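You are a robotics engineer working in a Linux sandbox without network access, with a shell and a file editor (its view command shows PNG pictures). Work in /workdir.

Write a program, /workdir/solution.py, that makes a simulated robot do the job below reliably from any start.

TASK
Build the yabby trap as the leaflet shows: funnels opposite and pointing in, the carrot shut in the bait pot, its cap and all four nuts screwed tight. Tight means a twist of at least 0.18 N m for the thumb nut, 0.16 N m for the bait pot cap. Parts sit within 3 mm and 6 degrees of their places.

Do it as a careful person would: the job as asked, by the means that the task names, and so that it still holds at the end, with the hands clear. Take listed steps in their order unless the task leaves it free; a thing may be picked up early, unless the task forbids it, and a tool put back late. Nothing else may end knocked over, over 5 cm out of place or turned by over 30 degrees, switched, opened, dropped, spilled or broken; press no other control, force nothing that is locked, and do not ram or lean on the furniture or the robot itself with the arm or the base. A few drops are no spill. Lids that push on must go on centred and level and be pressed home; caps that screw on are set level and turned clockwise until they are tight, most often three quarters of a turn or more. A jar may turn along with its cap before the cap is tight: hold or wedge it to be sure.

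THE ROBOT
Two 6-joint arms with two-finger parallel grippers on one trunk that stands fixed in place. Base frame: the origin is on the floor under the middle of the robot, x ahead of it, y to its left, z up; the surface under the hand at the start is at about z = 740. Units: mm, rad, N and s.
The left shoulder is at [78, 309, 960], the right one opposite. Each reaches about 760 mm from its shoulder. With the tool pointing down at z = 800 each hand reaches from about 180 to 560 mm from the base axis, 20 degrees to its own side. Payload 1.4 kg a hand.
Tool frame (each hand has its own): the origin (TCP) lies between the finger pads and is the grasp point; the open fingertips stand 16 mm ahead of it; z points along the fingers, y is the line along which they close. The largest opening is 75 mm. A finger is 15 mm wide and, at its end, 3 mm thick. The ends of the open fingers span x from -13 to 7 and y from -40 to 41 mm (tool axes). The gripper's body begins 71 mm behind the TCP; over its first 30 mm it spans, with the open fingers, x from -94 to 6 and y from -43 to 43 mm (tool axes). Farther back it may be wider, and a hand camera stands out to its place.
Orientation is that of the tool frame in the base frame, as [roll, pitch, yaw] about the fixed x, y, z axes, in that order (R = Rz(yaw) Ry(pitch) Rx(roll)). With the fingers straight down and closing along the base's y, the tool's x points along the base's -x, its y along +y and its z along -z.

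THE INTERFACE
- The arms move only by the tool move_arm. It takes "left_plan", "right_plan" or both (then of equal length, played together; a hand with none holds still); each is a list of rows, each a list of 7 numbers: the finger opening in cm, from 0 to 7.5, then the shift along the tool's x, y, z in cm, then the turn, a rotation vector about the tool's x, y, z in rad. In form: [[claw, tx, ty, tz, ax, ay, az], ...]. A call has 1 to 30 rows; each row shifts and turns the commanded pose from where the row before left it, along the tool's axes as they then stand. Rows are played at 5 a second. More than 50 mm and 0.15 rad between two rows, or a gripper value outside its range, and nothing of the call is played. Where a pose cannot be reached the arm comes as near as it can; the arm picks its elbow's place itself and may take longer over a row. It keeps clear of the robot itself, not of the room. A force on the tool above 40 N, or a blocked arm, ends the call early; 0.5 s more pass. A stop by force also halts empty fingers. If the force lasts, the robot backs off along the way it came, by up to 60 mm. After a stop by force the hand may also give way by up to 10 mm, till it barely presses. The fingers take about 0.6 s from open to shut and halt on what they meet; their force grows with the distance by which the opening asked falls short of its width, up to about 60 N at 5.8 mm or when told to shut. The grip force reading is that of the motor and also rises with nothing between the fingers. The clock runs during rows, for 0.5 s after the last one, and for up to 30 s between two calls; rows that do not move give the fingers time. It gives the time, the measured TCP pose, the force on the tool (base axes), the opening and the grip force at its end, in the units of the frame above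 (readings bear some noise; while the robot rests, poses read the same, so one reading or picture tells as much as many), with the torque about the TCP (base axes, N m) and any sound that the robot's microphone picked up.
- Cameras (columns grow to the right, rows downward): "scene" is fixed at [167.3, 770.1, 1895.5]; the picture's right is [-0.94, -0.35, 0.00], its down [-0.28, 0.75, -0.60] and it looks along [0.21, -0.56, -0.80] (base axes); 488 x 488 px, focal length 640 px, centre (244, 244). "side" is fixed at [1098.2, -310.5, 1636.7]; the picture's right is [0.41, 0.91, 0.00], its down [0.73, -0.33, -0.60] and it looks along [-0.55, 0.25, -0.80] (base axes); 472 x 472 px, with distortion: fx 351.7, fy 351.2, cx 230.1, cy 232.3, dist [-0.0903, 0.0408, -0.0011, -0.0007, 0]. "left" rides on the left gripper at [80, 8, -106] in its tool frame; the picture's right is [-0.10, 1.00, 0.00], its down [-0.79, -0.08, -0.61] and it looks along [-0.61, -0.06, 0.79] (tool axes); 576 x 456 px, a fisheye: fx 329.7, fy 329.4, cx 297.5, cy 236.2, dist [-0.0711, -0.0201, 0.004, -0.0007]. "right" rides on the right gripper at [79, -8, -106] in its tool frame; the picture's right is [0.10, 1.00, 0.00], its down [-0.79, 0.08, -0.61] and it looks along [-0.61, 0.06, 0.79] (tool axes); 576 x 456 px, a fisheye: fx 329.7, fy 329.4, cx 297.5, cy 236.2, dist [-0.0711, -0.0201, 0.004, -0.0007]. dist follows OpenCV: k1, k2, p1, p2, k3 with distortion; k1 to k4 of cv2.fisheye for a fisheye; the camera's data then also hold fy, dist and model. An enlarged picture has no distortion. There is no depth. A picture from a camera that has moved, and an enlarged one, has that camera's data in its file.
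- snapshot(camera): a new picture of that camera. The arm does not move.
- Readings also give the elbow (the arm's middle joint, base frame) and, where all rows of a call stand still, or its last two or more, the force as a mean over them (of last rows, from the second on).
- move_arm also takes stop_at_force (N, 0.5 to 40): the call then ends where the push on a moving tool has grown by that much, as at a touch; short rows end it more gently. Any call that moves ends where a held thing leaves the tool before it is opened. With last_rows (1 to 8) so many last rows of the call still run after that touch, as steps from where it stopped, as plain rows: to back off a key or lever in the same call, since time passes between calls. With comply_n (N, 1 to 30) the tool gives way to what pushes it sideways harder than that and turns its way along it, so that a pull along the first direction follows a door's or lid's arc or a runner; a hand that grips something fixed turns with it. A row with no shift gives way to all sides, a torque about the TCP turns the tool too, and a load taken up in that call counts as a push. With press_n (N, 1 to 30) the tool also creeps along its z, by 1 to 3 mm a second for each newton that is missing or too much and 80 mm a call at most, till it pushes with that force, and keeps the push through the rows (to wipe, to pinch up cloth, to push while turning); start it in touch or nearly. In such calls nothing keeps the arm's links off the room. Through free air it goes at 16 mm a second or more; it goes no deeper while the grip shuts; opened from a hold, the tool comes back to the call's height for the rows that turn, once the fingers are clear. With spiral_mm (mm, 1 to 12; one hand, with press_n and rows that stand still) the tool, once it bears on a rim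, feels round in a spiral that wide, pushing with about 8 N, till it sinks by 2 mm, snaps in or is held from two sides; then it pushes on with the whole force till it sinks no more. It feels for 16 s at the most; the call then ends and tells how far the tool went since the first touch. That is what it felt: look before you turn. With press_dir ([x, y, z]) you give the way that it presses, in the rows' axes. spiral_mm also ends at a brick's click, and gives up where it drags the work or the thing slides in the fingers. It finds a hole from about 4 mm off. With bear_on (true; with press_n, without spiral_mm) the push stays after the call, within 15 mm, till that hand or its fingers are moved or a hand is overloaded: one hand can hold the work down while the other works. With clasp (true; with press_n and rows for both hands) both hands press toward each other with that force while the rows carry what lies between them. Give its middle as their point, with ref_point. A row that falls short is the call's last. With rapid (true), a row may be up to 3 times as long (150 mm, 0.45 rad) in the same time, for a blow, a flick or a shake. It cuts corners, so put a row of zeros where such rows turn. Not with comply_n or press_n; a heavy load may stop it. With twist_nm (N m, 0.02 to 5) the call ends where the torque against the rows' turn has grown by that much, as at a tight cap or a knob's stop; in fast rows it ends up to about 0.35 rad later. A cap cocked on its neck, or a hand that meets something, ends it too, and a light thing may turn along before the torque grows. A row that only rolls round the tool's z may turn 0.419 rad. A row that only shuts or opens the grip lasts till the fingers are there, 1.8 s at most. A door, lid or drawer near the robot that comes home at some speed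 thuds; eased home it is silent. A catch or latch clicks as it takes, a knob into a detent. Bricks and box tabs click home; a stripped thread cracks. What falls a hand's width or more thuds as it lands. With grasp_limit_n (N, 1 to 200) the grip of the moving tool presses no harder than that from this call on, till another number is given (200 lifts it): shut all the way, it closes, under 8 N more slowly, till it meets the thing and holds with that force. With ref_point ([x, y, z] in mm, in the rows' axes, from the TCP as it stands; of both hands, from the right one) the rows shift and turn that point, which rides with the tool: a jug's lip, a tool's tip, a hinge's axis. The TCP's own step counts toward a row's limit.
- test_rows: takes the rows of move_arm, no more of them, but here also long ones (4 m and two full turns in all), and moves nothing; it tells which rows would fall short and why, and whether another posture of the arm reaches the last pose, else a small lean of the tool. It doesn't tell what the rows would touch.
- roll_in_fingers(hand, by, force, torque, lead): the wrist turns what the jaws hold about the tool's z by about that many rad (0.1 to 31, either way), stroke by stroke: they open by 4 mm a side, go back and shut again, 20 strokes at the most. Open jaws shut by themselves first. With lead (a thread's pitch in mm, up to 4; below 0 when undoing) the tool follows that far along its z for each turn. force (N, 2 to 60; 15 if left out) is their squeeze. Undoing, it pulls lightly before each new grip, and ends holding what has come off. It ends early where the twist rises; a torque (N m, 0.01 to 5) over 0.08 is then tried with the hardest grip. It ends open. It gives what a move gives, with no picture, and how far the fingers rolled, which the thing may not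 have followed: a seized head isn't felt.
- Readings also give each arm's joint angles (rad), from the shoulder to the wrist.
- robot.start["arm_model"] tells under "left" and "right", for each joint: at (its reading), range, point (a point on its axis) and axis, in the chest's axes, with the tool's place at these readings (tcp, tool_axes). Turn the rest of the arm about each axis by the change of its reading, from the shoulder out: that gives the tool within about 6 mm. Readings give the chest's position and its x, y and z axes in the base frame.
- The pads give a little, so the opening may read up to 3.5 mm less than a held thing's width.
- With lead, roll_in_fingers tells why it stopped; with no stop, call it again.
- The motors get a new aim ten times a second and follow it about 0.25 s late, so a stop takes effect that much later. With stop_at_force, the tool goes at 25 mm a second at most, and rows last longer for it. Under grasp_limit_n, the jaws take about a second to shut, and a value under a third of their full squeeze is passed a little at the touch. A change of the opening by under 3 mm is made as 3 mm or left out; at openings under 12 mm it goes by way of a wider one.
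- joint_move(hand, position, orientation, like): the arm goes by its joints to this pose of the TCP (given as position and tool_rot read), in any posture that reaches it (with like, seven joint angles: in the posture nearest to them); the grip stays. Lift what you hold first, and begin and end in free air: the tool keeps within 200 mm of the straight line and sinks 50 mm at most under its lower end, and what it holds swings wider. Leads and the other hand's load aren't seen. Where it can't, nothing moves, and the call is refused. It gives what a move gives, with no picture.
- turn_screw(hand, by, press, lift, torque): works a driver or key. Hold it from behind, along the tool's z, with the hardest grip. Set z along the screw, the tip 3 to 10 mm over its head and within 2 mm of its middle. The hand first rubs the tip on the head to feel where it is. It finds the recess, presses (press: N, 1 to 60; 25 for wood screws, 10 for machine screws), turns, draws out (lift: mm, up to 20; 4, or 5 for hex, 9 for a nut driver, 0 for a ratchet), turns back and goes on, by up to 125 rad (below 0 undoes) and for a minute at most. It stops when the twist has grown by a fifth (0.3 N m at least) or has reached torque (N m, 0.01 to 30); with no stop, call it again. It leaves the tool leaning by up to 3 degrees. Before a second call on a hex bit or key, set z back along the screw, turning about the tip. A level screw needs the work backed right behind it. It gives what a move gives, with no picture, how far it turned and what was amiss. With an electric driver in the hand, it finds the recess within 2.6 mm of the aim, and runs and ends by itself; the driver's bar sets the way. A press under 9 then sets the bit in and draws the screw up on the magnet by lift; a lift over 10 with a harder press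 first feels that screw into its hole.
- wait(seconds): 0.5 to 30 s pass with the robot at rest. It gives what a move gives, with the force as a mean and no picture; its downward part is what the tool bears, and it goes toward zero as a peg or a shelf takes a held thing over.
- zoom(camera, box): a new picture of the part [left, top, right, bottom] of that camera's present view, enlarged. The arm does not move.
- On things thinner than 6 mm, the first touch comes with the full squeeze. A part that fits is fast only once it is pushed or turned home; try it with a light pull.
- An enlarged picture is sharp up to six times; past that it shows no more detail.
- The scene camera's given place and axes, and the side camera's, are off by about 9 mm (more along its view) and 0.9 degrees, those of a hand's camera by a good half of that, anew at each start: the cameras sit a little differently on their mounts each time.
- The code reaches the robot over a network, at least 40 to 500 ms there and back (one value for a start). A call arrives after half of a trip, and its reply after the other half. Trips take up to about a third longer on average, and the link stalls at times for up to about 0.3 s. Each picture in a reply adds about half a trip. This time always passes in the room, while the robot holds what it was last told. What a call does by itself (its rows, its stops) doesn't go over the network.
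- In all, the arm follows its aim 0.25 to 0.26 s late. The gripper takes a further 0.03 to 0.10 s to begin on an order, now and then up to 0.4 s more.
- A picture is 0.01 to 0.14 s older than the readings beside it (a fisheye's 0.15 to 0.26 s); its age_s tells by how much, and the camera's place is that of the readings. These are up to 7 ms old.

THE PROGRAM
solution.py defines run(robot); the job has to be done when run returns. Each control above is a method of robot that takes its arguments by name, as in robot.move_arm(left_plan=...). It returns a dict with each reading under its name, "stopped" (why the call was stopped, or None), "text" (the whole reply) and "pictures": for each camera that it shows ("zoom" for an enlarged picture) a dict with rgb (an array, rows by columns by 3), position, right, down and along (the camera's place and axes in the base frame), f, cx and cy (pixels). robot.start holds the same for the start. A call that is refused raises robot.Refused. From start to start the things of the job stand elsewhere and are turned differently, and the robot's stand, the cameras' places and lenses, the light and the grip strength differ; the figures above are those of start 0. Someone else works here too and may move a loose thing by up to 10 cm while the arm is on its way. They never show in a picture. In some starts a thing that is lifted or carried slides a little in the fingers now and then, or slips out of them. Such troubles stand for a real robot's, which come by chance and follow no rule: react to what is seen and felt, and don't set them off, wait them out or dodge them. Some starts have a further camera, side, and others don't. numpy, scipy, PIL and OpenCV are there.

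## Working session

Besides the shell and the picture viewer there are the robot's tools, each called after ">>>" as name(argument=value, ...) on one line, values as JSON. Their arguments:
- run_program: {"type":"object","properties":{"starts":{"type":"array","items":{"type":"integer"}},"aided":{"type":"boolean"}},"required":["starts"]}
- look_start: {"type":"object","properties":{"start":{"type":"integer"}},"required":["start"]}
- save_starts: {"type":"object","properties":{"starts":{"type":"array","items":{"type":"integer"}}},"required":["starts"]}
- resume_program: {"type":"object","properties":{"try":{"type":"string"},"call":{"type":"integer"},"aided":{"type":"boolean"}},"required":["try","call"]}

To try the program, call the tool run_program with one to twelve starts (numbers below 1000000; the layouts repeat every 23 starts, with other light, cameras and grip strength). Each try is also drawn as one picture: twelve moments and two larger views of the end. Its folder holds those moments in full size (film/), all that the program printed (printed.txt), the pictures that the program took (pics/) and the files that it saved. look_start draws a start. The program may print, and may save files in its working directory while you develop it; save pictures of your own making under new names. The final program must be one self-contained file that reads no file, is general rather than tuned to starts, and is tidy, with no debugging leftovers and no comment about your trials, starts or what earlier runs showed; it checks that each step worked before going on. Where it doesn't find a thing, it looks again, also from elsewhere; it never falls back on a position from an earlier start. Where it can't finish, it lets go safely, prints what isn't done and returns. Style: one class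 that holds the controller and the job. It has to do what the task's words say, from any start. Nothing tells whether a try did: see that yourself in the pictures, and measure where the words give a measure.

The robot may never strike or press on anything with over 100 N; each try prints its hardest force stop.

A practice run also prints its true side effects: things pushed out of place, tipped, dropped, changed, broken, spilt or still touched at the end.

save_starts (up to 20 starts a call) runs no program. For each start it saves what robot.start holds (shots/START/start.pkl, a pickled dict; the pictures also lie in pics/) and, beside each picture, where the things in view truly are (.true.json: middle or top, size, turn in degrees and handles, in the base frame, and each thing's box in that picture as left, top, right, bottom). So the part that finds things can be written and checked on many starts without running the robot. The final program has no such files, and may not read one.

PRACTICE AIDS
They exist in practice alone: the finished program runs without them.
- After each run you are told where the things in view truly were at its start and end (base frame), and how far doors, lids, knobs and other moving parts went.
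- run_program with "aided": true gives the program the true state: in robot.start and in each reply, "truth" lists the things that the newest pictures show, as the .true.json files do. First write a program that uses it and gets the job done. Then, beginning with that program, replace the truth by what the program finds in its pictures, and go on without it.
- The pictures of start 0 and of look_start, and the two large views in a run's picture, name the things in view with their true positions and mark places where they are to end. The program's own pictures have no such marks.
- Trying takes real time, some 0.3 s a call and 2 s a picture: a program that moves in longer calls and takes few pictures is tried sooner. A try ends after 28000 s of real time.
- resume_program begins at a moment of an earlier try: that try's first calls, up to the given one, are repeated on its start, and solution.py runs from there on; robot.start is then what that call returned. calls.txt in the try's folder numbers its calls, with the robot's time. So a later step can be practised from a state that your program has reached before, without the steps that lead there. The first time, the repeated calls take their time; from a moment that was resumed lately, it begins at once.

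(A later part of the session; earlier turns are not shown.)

```bash
cd /workdir; ls; wc -l src/*; cat tools/build.sh; cat src/a_geometry.py
```

```text
pics
runs
shots
solution.py
src
start0
tools
v
   524 src/a_geometry.py
   339 src/b_vision.py
   450 src/c_core.py
   177 src/d_find.py
   267 src/e_handle.py
   239 src/f_fit.py
   144 src/g_job.py
  2140 total
#!/bin/bash
cd /workdir/src; cat [a-z]_*.py > /workdir/tools/trap.tmp && mv /workdir/tools/trap.tmp /workdir/tools/trap.py
"""Builds the yabby trap with two soft arms and the cameras on their hands.

One Kalman filter holds the errors of both arms, the mounts of the cameras and the place of
every part; it is fed by fitting edge models of the parts to pictures.  The base is drawn into
the reach of both arms.  Each part is then picked, measured in the hand, felt into its seat and
checked in a picture.  Lengths are in mm, angles in rad, forces in N.
"""
import itertools
import math
from types import SimpleNamespace

import cv2
import numpy as np
from scipy.optimize import linear_sum_assignment
from scipy.sparse.csgraph import dijkstra

PI = math.pi
TABLE = 740.0


# ------------------------------------------------------------------ rigid motions

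def spin(axis, angle):
    """Pose(s) turned about the x (0), y (1) or z (2) axis."""
    angle = np.asarray(angle, float)
    pose = np.tile(np.eye(4), angle.shape + (1, 1))
    i, j = (axis + 1) % 3, (axis + 2) % 3
    pose[..., i, i] = pose[..., j, j] = np.cos(angle)
    pose[..., j, i] = np.sin(angle)
    pose[..., i, j] = -np.sin(angle)
    return pose


def shift(x=0.0, y=0.0, z=0.0):
    """Pose(s) shifted along the axes."""
    x, y, z = np.broadcast_arrays(x, y, z)
    pose = np.tile(np.eye(4), x.shape + (1, 1))
    pose[..., 0, 3], pose[..., 1, 3], pose[..., 2, 3] = x, y, z
    return pose


def inverse(pose):
    return np.linalg.inv(pose)


def motion(vector):
    """The pose of a rotation vector and a shift."""
    pose = shift(*vector[3:])
    pose[:3, :3] = cv2.Rodrigues(np.array(vector[:3], float))[0]
    return pose


def twist(pose):
    """The rotation vector and the shift of a pose."""
    turn = pose[:3, :3]
    axis = np.array([turn[2, 1] - turn[1, 2], turn[0, 2] - turn[2, 0], turn[1, 0] - turn[0, 1]]) / 2
    sine = np.linalg.norm(axis)
    angle = math.atan2(sine, (np.trace(turn) - 1) / 2)
    axis = axis * angle / max(sine, 1e-12) if angle < 3 else cv2.Rodrigues(turn)[0].ravel()
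    return np.r_[axis, pose[:3, 3]]


def adjoint(pose):
    """Carries a twist from a body's own axes into those that its pose is given in."""
    turn = pose[:3, :3]
    return np.block([[turn, np.zeros((3, 3))], [np.cross(pose[:3, 3], turn.T).T, turn]])


def carry(pose, points):
    """Points given in a body's axes, in the axes that its pose(s) is given in."""
    return np.asarray(points, float) @ np.swapaxes(pose[..., :3, :3], -1, -2) + pose[..., None, :3, 3]


def heading(pose):
    return math.atan2(pose[1, 0], pose[0, 0])


def wrap(angle, period=2 * PI):
    return (angle + period / 2) % period - period / 2


def length(vectors):
    return np.sqrt((np.asarray(vectors) ** 2).sum(-1))


def on_table(x, y, yaw=0.0):
    return shift(x, y, TABLE) @ spin(2, yaw)


def between(start, goal, steps, braking=1):
    """Poses on the straight way to a goal; with a braking over 1 they close up toward it."""
    turn, way = twist(inverse(start) @ goal)[:3], goal[:3, 3] - start[:3, 3]
    return np.array([shift(*(way * part)) @ start @ motion(np.r_[turn * part, 0, 0, 0])
                     for part in 1 - np.linspace(1, 0, steps + 1)[1:] ** braking])


# ------------------------------------------------------------------ the arms

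SIDE = {"left": 1, "right": -1}
OTHER = {"left": "right", "right": "left"}
DOWN = spin(1, PI)
UPPER_ARM, FOREARM, FOREARM_BEND = 264.0, math.hypot(245, 60), math.atan2(60, 245)
FLANGE_TO_TOOL = np.array([44.0, 0.0, 166.3])
LOWEST = np.array([-2.583, -1.536, FOREARM_BEND + 0.15, -1.536, 0.035, -2.059])
HIGHEST = np.array([3.019, 2.059, 3.054, 1.536, 3.107, 2.059])
STIFFNESS = np.array([80.0, 80.0, 80.0, 10.0, 10.0, 10.0]) * 1000
FRICTION_LAG = np.array([5.0, 10.5, 5.0, 5.0, 6.0, 5.5]) / 1000
LEVERS = np.array([450, 450, 350, 220, 170, 110])
PLAY = 0.0011
# Typical values and spreads of a joint's offset, play, flex by torque, and backlash by way and by load.
JOINT_ERRORS = np.array([[0] * 6, [0] * 6, [0, 0.7, 1, 6, 3, 0], [-2.3, -0.5, -0.3, 0, -0.7, -0.4],
                         [0, 0, 0, 1, 0.7, 0]]) / 1000
JOINT_SPREADS = np.array([[16] * 6, [PLAY * 1000] * 6, [0.01, 0.7, 1, 4, 4, 0.01], [1.2] + [0.5] * 5,
                          [0.01, 0.01, 0.01, 1, 1, 0.01]]) / 1000
LINK_WEIGHTS = ((1, (0, 0, 130), 15.0), (2, (-50, 0, 120), 10.0), (3, (0, 0, 40), 4.5),
                (4, (0, 0, 20), 4.0), (5, (0, 0, 70), 7.5))


def links(hand, joints):
    """Poses of the six links and of the tool."""
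    side, q = SIDE[hand], np.moveaxis(np.asarray(joints, float), -1, 0)
    steps = (shift(60, 300 * side, 960) @ spin(2, -side * q[0]), shift(20) @ spin(1, q[1]),
             shift(z=UPPER_ARM) @ spin(1, q[2]), shift(-60, 0, 245) @ spin(1, q[3]),
             shift(z=74) @ spin(0, side * (PI / 2 - q[4])), spin(2, -side * q[5]), shift(*FLANGE_TO_TOOL))
    return list(itertools.accumulate(steps, np.matmul))


def solve(hand, tool):
    """Joint angles for tool pose(s), and how far they stay inside their limits."""
    side, turn = SIDE[hand], tool[..., :3, :3]
    wrist = tool[..., :3, 3] - turn @ FLANGE_TO_TOOL - [60, 300 * side, 960]
    bearing = np.arctan2(wrist[..., 1], wrist[..., 0])
    local = spin(2, -bearing)[..., :3, :3] @ turn
    pitch = wrap(np.arctan2(local[..., 0, 2], local[..., 2, 2]) - 2.5) + 2.5
    lean = -np.arcsin(np.clip(local[..., 1, 2], -1, 1))
    rest = (spin(0, -lean) @ spin(1, -pitch))[..., :3, :3] @ local
    roll = np.arctan2(rest[..., 1, 0], rest[..., 0, 0])
    out = length(wrist[..., :2]) - 20 - 74 * np.sin(pitch)
    up = wrist[..., 2] - 74 * np.cos(pitch)
    cosine = (out ** 2 + up ** 2 - UPPER_ARM ** 2 - FOREARM ** 2) / (2 * UPPER_ARM * FOREARM)
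    bend = np.arccos(np.clip(cosine, -1, 1))
    shoulder = np.arctan2(out, up) - np.arctan2(FOREARM * np.sin(bend), UPPER_ARM + FOREARM * np.cos(bend))
    elbow = bend + FOREARM_BEND
    joints = np.stack([-side * bearing, shoulder, elbow, pitch - shoulder - elbow,
                       PI / 2 - side * lean, -side * roll], -1)
    return joints, np.minimum(joints - LOWEST, HIGHEST - joints).min(-1)


def strain(joints):
    """The cost of a rolled wrist and of a stretched elbow, with which the arm would swing."""
    return 0.1 * np.abs(joints[..., 5]) + 4 * np.maximum(1 - joints[..., 2], 0) ** 2


def out_from(hand, pose):
    """How far pose(s) lie from the upright axis of a shoulder."""
    return length(pose[..., :2, 3] - [60, 300 * SIDE[hand]])


def joint_twists(hand, frames):
    """Column by column, the twist that each joint gives to the tool, in the room's axes."""
    side = SIDE[hand]
    axes = np.stack([sign * frame[..., :3, k] for frame, k, sign in
                     zip(frames, (2, 1, 1, 1, 0, 2), (-side, 1, 1, 1, -side, -side))], -1)
    points = np.stack([frame[..., :3, 3] for frame in frames[:6]], -1)
    return np.concatenate([axes, np.cross(points, axes, axis=-2)], -2)


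def point_rates(twists, point):
    """How a point moves with each of the twists (3 rows)."""
    return np.cross(twists[..., :3, :], point[..., None], axis=-2) + twists[..., 3:, :]


def own_weight(hand, frames):
    """The torque of the arm's weight on each joint, in N m."""
    twists, torque = joint_twists(hand, frames), 0.0
    for link, centre, weight in LINK_WEIGHTS:
        rising = point_rates(twists, carry(frames[link], [centre])[..., 0, :])[..., 2, :]
        torque = torque - weight * rising * (np.arange(6) <= link)
    return torque / 1000


def chain(start, end, radius, spacing=None):
    """Balls (x, y, z, radius) along a line."""
    count = int(length(np.subtract(end, start)) / (spacing or radius)) + 2
    return np.c_[np.linspace(start, end, count), np.full(count, radius)]


FINGER_Z = np.array([14.9, 5.0, -12.0, -25.0, -40.0, -52.0, -62.0])
FINGER_THICKNESS = np.array([1.75, 3.44, 6.34, 11.63, 17.79, 22.43, 22.71])


def finger_balls():
    """Balls that fill the finger on the tool's +y side when the hand is shut."""
    rows = [[(x, 0.4, 14.8, 1.2) for x in (-5, 6.8)]]
    for z, radius, back in ((12.5, 2.2, -8), (8, 2.5, -13), (3, 2.9, -18), (-3, 3.3, -24), (-10, 4, -31),
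                            (-18, 5.5, -40), (-28, 8, -53), (-40, 11, -76), (-54, 13, -104)):
        rows.append(chain((8 - radius, radius - 0.6, z), (back + radius, radius - 0.6, z), radius, 2.4 * radius))
    return np.vstack(rows)


FINGER = finger_balls()
PALM = np.vstack([chain((x, -38, -86), (x, 38, -86), 17, 26) for x in (-10, -33, -56, -79)]
                 + [chain((-44, 0, -115), (-44, 0, -190), 34)])
CAMERA = np.vstack([chain((x, 0, z), (x, 16, z), 8, 17) for x, z in ((88, -108), (95, -117), (86, -124))]
                   + [chain((76, 8, -120), (-10, 0, -133), 8, 16)])
ARM = ((1, chain((0, 0, 150), (0, 0, 264), 48)), (2, chain((-45, 0, 0), (-60, 0, 245), 46)),
       (3, np.array([[-45.0, 0, 74, 42], [0, 0, 74, 40]])))


def hand_balls(hand, gap):
    """Balls that fill a hand, in the tool's axes; the camera's come last."""
    finger = FINGER + [0, gap / 2, 0, 0]
    return np.vstack([finger, finger * [1, -1, 1, 1], PALM, CAMERA * [1, SIDE[hand], 1, 1]])


def rough_hand_balls(hand, gap):
    """A few large balls that hold a hand."""
    return np.array([[0, 0, 4, gap / 2 + 14], [-15, 0, -25, gap / 2 + 24], [-25, 0, -72, gap / 2 + 38],
                     [-75, 0, -72, gap / 2 + 38], [-44, 0, -140, 42], [-44, 0, -190, 40],
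                     [88, 8 * SIDE[hand], -116, 22], [50, 0, -125, 20], [15, 0, -130, 20]])


def carry_balls(pose, balls):
    centres = carry(pose, balls[..., :3])
    return np.concatenate([centres, np.broadcast_to(balls[..., 3:], centres.shape[:-1] + (1,))], -1)


def arm_balls(hand, joints, tool_balls):
    frames = links(hand, joints)
    return np.concatenate([carry_balls(frames[link], balls) for link, balls in ARM + ((6, tool_balls),)], -2)


# ------------------------------------------------------------------ shapes of the parts

SLABS = np.array([[1, 0, 0], [0, 1, 0], [0, 0, 1], [0.7071, 0.7071, 0], [0.7071, -0.7071, 0]])
ROD_SPAN, ROD_TOP, POST_HEIGHT, WALL_LENGTH, WALL_HEIGHT = 112.0, 142.0, 112.0, 210.0, 105.0
POT_TOP, SOCKET_FLOOR, RIM_THICKNESS, GRIP_HEIGHT = 46.2, 10.0, 6.5, 36.0
POST_TOP = SOCKET_FLOOR + POST_HEIGHT
QUARTERS = spin(2, np.arange(4) * PI / 2)
CORNERS = QUARTERS @ shift(ROD_SPAN, ROD_SPAN)
SLOTS = QUARTERS @ shift(0, -ROD_SPAN, 16)
RACK_SLOTS = shift(0, np.array([-79.0, -25.0, 29.0, 83.0]), 8) @ spin(0, 0.04)


def block(low, high, pose=np.eye(4)):
    """A solid: its pose, and its half widths across the five SLABS."""
    half = np.subtract(high, low) / 2
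    return pose @ shift(*np.add(low, half)), np.r_[half, [(half[0] + half[1]) * 0.7071] * 2]


def drum(radius, bottom, top, pose=np.eye(4)):
    return pose @ shift(z=(bottom + top) / 2), np.array([radius, radius, (top - bottom) / 2, radius, radius])


def circle(radius, count=24):
    angles = np.arange(count) * 2 * PI / count
    return np.c_[np.cos(angles), np.sin(angles)] * radius * (1 + (PI / count) ** 2 / 3)


def rectangle(half_x, half_y=None):
    return np.array([[1, 1], [-1, 1], [-1, -1], [1, -1]]) * [half_x, half_y or half_x]


def prism(outline, bottom, top, pose=np.eye(4), creases="", parts="tbv"):
    """Edges of a prism whose outline has the material on its left.

    An edge is five rows: its two ends, the normals of its two faces, and whether it also shows
    between two lit faces.  The letters name the top, the bottom and the upright edges.
    """
    edges, count = [], len(outline)
    along = np.roll(outline, -1, 0) - outline
    normals = np.c_[along[:, 1], -along[:, 0], np.zeros(count)] / length(along)[:, None]
    for i in range(count):
        here, there = outline[i], outline[(i + 1) % count]
        for part, start, end, face in (("t", (*here, top), (*there, top), (0, 0, 1)),
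                                       ("b", (*here, bottom), (*there, bottom), (0, 0, -1)),
                                       ("v", (*here, bottom), (*here, top), normals[i - 1])):
            hollow = part == "v" and np.cross(normals[i - 1], normals[i])[2] < 0
            if part in parts and not hollow:
                edges.append([*carry(pose, [start, end]), pose[:3, :3] @ normals[i], pose[:3, :3] @ face,
                              [part in creases] * 3])
    return edges


def shape(edges, solids, colour=None, weight=0.0, leading=((0, 0, 0),)):
    """The model of a part: edges to see it by, solids and balls that fill it, and the points that enter first."""
    balls = []
    for pose, half in solids:
        radius = min(max(half[:3].min(), 7.0), 14.0)
        axes = [np.linspace(-span, span, int(span / radius + 1.9)) for span in np.maximum(half[:3] - radius, 0)]
        centres = carry(pose, list(itertools.product(*axes)))
        balls.append(np.c_[centres, np.full(len(centres), radius)])
    return SimpleNamespace(edges=np.array(edges, float), solids=solids, colour=colour, weight=weight,
                           leading=np.array(leading, float),
                           balls=np.vstack(balls) if balls else np.zeros((0, 4)))


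def joined(whole, part, pose):
    """A shape with another one added at a pose."""
    edges = part.edges.copy()
    edges[:, :2], edges[:, 2:4] = carry(pose, edges[:, :2]), edges[:, 2:4] @ pose[:3, :3].T
    solids = whole.solids + [(pose @ solid, half) for solid, half in part.solids]
    return shape(np.vstack([whole.edges, edges]), solids)


def base_shape():
    edges = (prism(rectangle(127), 0, 16, creases="t") + prism(rectangle(100)[::-1], 6, 16, creases="t", parts="t")
             + prism(circle(21.6), 22, POT_TOP, parts="tv")
             + prism(circle(17.6)[::-1], 6, POT_TOP, creases="t", parts="t"))
    solids = [drum(21.6, 0, POT_TOP), block((-100, -100, 0), (100, 100, 6))]
    for quarter, corner in zip(QUARTERS, CORNERS):
        edges += prism(circle(3, 12), 22, ROD_TOP - 1, corner, parts="v")
        edges += prism(circle(2, 8), 0, ROD_TOP, corner, creases="t", parts="t")
        solids += [block((100, -127, 0), (127, 127, 16), quarter), drum(3, 16, ROD_TOP, corner)]
    return shape(edges, solids)


def post_shape():
    face = [(11, -2.5, 0), (6, -2.5, 0), (6, 2.5, 0), (11, 2.5, 0), (11, 11, 0)]
    outline = carry(QUARTERS, face).reshape(-1, 3)[:, :2]
    edges = (prism(outline, 0, POST_HEIGHT, creases="tb")
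             + prism(rectangle(3.5)[::-1], 0, POST_HEIGHT, creases="tb", parts="tb"))
    return shape(edges, [block((-11, -11, 0), (11, 11, POST_HEIGHT))], weight=1.0)


def wall_shape(funnel):
    solids = [block((-WALL_LENGTH / 2, -2, 0), (WALL_LENGTH / 2, 2, WALL_HEIGHT))]
    if funnel:
        solids.append(drum(35, 0, 20, shift(z=WALL_HEIGHT / 2) @ spin(0, -PI / 2)))
    return shape(prism(rectangle(WALL_LENGTH / 2, 1.75), 0, WALL_HEIGHT), solids, "green", 0.5,
                 [(end * WALL_LENGTH / 2, 0, 0) for end in (-1, 1)])


def rack_shape():
    """The rack, which is seen by the four walls that stand in it."""
    edges = [edge for slot in RACK_SLOTS for edge in prism(rectangle(WALL_LENGTH / 2, 1.75), 0, WALL_HEIGHT, slot)]
    solids = [block((-85, -102, 0), (85, 106, 8))] + [block((x, -95, 8), (x + 20, 99, 28)) for x in (-82, 62)]
    return shape(edges, solids, "green")


def rim_shape():
    along_x = shift(z=GRIP_HEIGHT) @ spin(1, PI / 2)
    edges = prism(rectangle(125), 0, RIM_THICKNESS) + prism(rectangle(99)[::-1], 0, RIM_THICKNESS)
    solids = [drum(13, -28, 28, along_x), drum(3, -108, 108, along_x)]
    for quarter in QUARTERS:
        solids.append(block((99, -125, 0), (125, 125, RIM_THICKNESS), quarter))
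    solids += [drum(4, RIM_THICKNESS, GRIP_HEIGHT, shift(x)) for x in (-109, 109)]
    return shape(edges, solids, None, 2.0, CORNERS[:, :3, 3])


def leaflet_shape():
    """A board of the size A3 that leans back on its foot."""
    lean = spin(1, PI / 6)
    return shape(prism(rectangle(1, 210), 0, 297, lean),
                 [block((-1, -210, 0), (3, 210, 297), lean), block((0, -210, 0), (190, 210, 1))])


def lathe(profile, pose=np.eye(4), count=36):
    """Outline edges of a convex body turned from (radius, height) pairs that rise."""
    profile = np.array([(0, profile[0][1]), *profile, (0, profile[-1][1])], float)
    slope = np.diff(profile, axis=0)
    normals = np.c_[slope[:, 1], np.zeros(len(slope)), -slope[:, 0]] / length(slope)[:, None]
    corners = np.c_[profile[:, 0] * (1 + (PI / count) ** 2 / 3), np.zeros(len(profile)), profile[:, 1]]
    edges, none = [], np.zeros(3)
    for k in range(count):
        before, here, middle, there = pose @ spin(2, (k + np.array([-0.5, 0, 0.5, 1])) * 2 * PI / count)
        points, faces = carry(here, corners), normals @ middle[:3, :3].T
        for i in range(1, len(profile) - 1):
            edges.append([points[i], carry(there, corners)[i], faces[i - 1], faces[i], none])
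            if i < len(profile) - 2:
                edges.append([points[i], points[i + 1], before[:3, :3] @ normals[i], faces[i], none])
    return edges


def round_shape(profile, colour, weight):
    radius, height = np.max(profile, 0)
    return shape(lathe(profile), [drum(radius, 0, height)], colour, weight)


def fingers_shape(gap):
    """The outlines of the two fingers as the hand's own camera sees them."""
    edges = []
    for side in (-1, 1):
        outer = np.c_[7.87 + (16 - FINGER_Z) * 0.011, gap / 2 + FINGER_THICKNESS, FINGER_Z]
        inner = np.array([[-50, gap / 2 + 1.94, -33.2], [-5.36, gap / 2 - 0.81, 14.9], [7.87, gap / 2 - 0.81, 14.9]])
        for line, outward in ((outer, side), (inner, -side)):
            line = line * [1, side, 1]
            edges += [[start, end, (-1, outward * 0.01, 1), (1, 0, -1), (1, 1, 1)] for start, end in zip(line, line[1:])]
    return shape(edges, [])


SHAPES = {"base": base_shape(), "post": post_shape(), "mesh wall": wall_shape(False),
          "funnel wall": wall_shape(True), "rack": rack_shape(), "rim": rim_shape(), "leaflet": leaflet_shape(),
          "fingers": fingers_shape(75),
          "nut": round_shape(((13.1, 2.4), (13.1, 12.4)), "brass", 0.4),
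          "cap": round_shape(((25.9, 0), (25.9, 22.7), (24.2, 24.4)), "orange", 0.2),
          "carrot": round_shape(((13.0, 0), (14.6, 9.4), (14.5, 47.5), (13.6, 48.6)), "orange", 0.3)}
KIT = {"base": 1, "rack": 1, "leaflet": 1, "rim": 1, "cap": 1, "carrot": 1, "nut": 4, "post": 4,
       "mesh wall": 2, "funnel wall": 2}
ROUND = ("nut", "cap", "carrot")
# Radius and half height of the parts that can topple, and the tilts from which they fall back upright.
TOPPLING = {"nut": (13.1, 6.2, (0, 0.35, 0.7)), "cap": (25.9, 12.2, (0, 0.35, 0.6)),
            "carrot": (14.5, 24.3, (0, 0.17)), "post": (11.0, POST_HEIGHT / 2, (0,))}
TRUNK = (block((-70, -440, 770), (163, 440, 862)), drum(45, 860, 1900),
         drum(62, 860, 990, shift(60, 300)), drum(62, 860, 990, shift(60, -300)))
SQUARE = block((-127, -127, 0), (127, 127, ROD_TOP))
LAYER = block((-200, -900, TABLE), (1000, 900, TABLE + ROD_TOP))


def tilted(kind, tilt):
    """The pose of a part that touches the table at a tilt, with its middle over the origin."""
    radius, middle, _ = TOPPLING.get(kind, (0, 0, ()))
    return shift(z=radius * abs(math.sin(tilt)) + middle * abs(math.cos(tilt))) @ spin(1, tilt) @ shift(z=-middle)


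def room_between(solids, balls, far=45.0):
    """The least room, up to a far limit, between the solids and the balls (last two axes)."""
    flat = balls.reshape(-1, 4)
    room = np.full(len(flat), far)
    for pose, half in solids:
        extent = np.abs(pose[:3, :3]) @ half[:3] + far
        near = np.flatnonzero(flat[:, 2] - flat[:, 3] < pose[2, 3] + extent[2])
        for axis in (1, 0):
            near = near[np.abs(flat[near, axis] - pose[axis, 3]) - flat[near, 3] < extent[axis]]
        if len(near):
            beyond = np.abs((flat[near, :3] - pose[:3, 3]) @ (pose[:3, :3] @ SLABS.T)) - half
            distance = np.maximum(length(np.maximum(beyond[:, :3], 0)), beyond.max(1))
            room[near] = np.minimum(room[near], distance - flat[near, 3])
    return room.reshape(balls.shape[:-1]).min(-1)


def room_to_balls(others, balls):
    """The least room between two sets of balls; the second may have further leading axes."""
    square = ((balls[..., :3] ** 2).sum(-1)[..., None] - 2 * balls[..., :3] @ others[:, :3].T
              + (others[:, :3] ** 2).sum(-1))
    return (np.sqrt(np.maximum(square, 0)) - others[:, 3] - balls[..., 3:]).min((-1, -2))


def hidden(points, solids, balls):
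    """Which points (camera axes) lie behind the solids or the balls."""
    distance = length(points)
    rays = points / distance[:, None]
    depth = rays @ balls[:, :3].T
    aside = length(balls[:, :3]) ** 2 - depth ** 2
    covered = ((aside < balls[:, 3] ** 2) & (depth > 0) & (depth < distance[:, None] + balls[:, 3] / 2)).any(1)
    for pose, half in solids:
        normals = pose[:3, :3] @ SLABS.T
        inner = half - 0.4
        if half[3] == half[0]:
            inner = inner * [0.92, 0.92, 1, 0.92, 0.92]
        rate, middle = rays @ normals + 1e-9, pose[:3, 3] @ normals
        first, second = (middle - inner) / rate, (middle + inner) / rate
        enter, leave = np.minimum(first, second).max(1), np.maximum(first, second).min(1)
        covered |= (enter < leave) & (leave > 0) & (enter < distance)
    return covered


# ------------------------------------------------------------------ how the parts are held and where they go

PAD = np.array([[1.0, 0.0, 9.0]])
BACK_OFF = 60.0
UPRIGHT_REACH = 438.0
SLIDE = (0.01, 0.03, 0.01, 1.0, 0.1, 2.0)  # sigmas of a part's creep in the fingers
NUDGE = (0, 0, 0.002, 0.5, 0.5, 0)  # sigmas of the base's creep on the table
STRAY = (0.001, 0.001, 0.002, 0.4, 0.4, 0.15)  # sigmas of what the filter may miss about a standing part
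RACKED = (0.04, 0.002, 0.006, 2, 1.5, 0.7)  # sigmas of a wall's place in its slot of the rack
ALL_ROUND, BOTH_WAYS = np.arange(24) * PI / 12, (0, PI)
TILTS = np.radians([0, 10, 20, 30, 37, 44, 50])
WALL_PINCH = WALL_HEIGHT - 9


def grasps(points, yaws, tilts, best_tilt=None, leans=(0.0,)):
    """Tool poses in a part's axes that put the pads on one of the points (x, z, cost), and their costs."""
    rows = np.array([(*point, yaw, tilt, lean) for point in points for yaw in yaws for tilt in tilts for lean in leans])
    x, z, cost, yaw, tilt, lean = rows.T
    poses = spin(2, yaw) @ shift(x, 0, z) @ spin(0, lean) @ spin(1, -tilt) @ DOWN @ shift(*-PAD[0])
    return poses, cost + 2 * lean ** 2 + (0 if best_tilt is None else 2 * (tilt - best_tilt) ** 2)


def hold(grasp_set, width, opening, lift, squeeze=200, clear_of=()):
    """A way to hold a part: the grasps, the fingers' gap on it and before it, and how far it is first lifted."""
    poses, costs = grasp_set
    hands = np.vstack([hand_balls(hand, opening) for hand in SIDE])
    room = np.min([room_between(clear_of, carry_balls(poses @ shift(z=-back), hands)) for back in (0, 30, 60)], 0)
    return SimpleNamespace(grasps=poses[room > 6], costs=(costs + 3 / room)[room > 6], width=width, opening=opening,
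                           lift=lift, squeeze=squeeze)


def seats(places, height, yaws, contact, sinks=0.0):
    """Place by place, the poses on the base at which a part is let go.

    With them go the height at which it first touches and how far it sinks afterwards.
    """
    poses = (places @ shift(z=height))[:, None] @ spin(2, np.array(yaws, float))
    return SimpleNamespace(places=poses, contact=contact, rise=contact + 25 - poses[0, 0, 2, 3], sinks=sinks)


WALL_HOLD = hold(grasps([(x, WALL_PINCH, abs(x) / 80) for x in (0, -25, 25, -50, -70)], BOTH_WAYS, TILTS[:6], 0.35),
                 3, 26, 45)
HOLDS = {"nut": hold(grasps([(0, 10, 0), (0, 12.2, 0.3)], ALL_ROUND, TILTS, 0), 24, 48, 35),
         "cap": hold(grasps([(0, 17, 0)], ALL_ROUND, TILTS, 0), 51, 75, 35),
         "upright cap": hold(grasps([(0, 17, 0)], ALL_ROUND, [0], 0), 51, 75, 35),
         "carrot": hold(grasps([(0, 45, 0)], ALL_ROUND, TILTS, 0), 28, 54, 35, 20),
         "post": hold(grasps([(0, 80, 0), (0, 95, 0.2), (0, 105, 0.5)], ALL_ROUND[::6], np.r_[TILTS, 0.98, 1.08], 0.45),
                      22, 48, 30),
         "mesh wall": WALL_HOLD, "funnel wall": WALL_HOLD,
         "give wall": hold(grasps([(-70, WALL_PINCH, 0)], BOTH_WAYS, TILTS[4:5], 0), 3, 26, 45),
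         "take wall": hold(grasps([(-50, WALL_PINCH, 0)], BOTH_WAYS, TILTS[5:6], 0), 3, 30, 0),
         "rim": hold(grasps([(x, GRIP_HEIGHT, abs(x) / 60) for x in (0, -10)], BOTH_WAYS, TILTS[:6], 0.2,
                            np.radians(np.arange(-50, 51, 10))), 25, 48, 30),
         "wire": hold(grasps([(x, GRIP_HEIGHT - 1, 0) for x in (-60, -80)], BOTH_WAYS, TILTS, 0.5), 5, 34, 0),
         "base": hold(grasps([(0, 36, 0)], ALL_ROUND, TILTS, 0.5), 43, 75, 0, clear_of=SHAPES["base"].solids[1:])}
ANY_TILT = np.radians(np.arange(-177.5, 180, 5))
RIGHTING = {kind: hold(grasps([(0, z, 0) for z in heights], BOTH_WAYS, ANY_TILT), HOLDS[kind].width,
                       HOLDS[kind].opening, 35, HOLDS[kind].squeeze)
            for kind, heights in (("nut", (3, 7.4, 10)), ("cap", (8, 17)), ("carrot", (35,)), ("post", (80,)))}
MIDDLE = np.eye(4)[None]
# In the leaflet's order.  The rim's handle runs along the funnel walls.
SEATS = {"carrot": seats(MIDDLE, 20, ALL_ROUND, POT_TOP), "cap": seats(MIDDLE, 45.2, ALL_ROUND, POT_TOP, 7.2),
         "post": seats(CORNERS, SOCKET_FLOOR, ALL_ROUND[::6], ROD_TOP),
         "mesh wall": seats(SLOTS[1::2], 0, BOTH_WAYS, POST_TOP), "funnel wall": seats(SLOTS[::2], 0, [0], POST_TOP),
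         "rim": seats(MIDDLE, POST_TOP, BOTH_WAYS, ROD_TOP), "nut": seats(CORNERS, 135.5, ALL_ROUND, ROD_TOP, 5.5)}
THREADS = {"nut": SimpleNamespace(pitch=1.0, tight=360.0, grasp=grasps([(0, 11.5, 0)], [0], [0], 0)[0][0]),
           "cap": SimpleNamespace(pitch=4.0, tight=280.0, grasp=grasps([(0, 17, 0)], [0], [0], 0)[0][0])}
```

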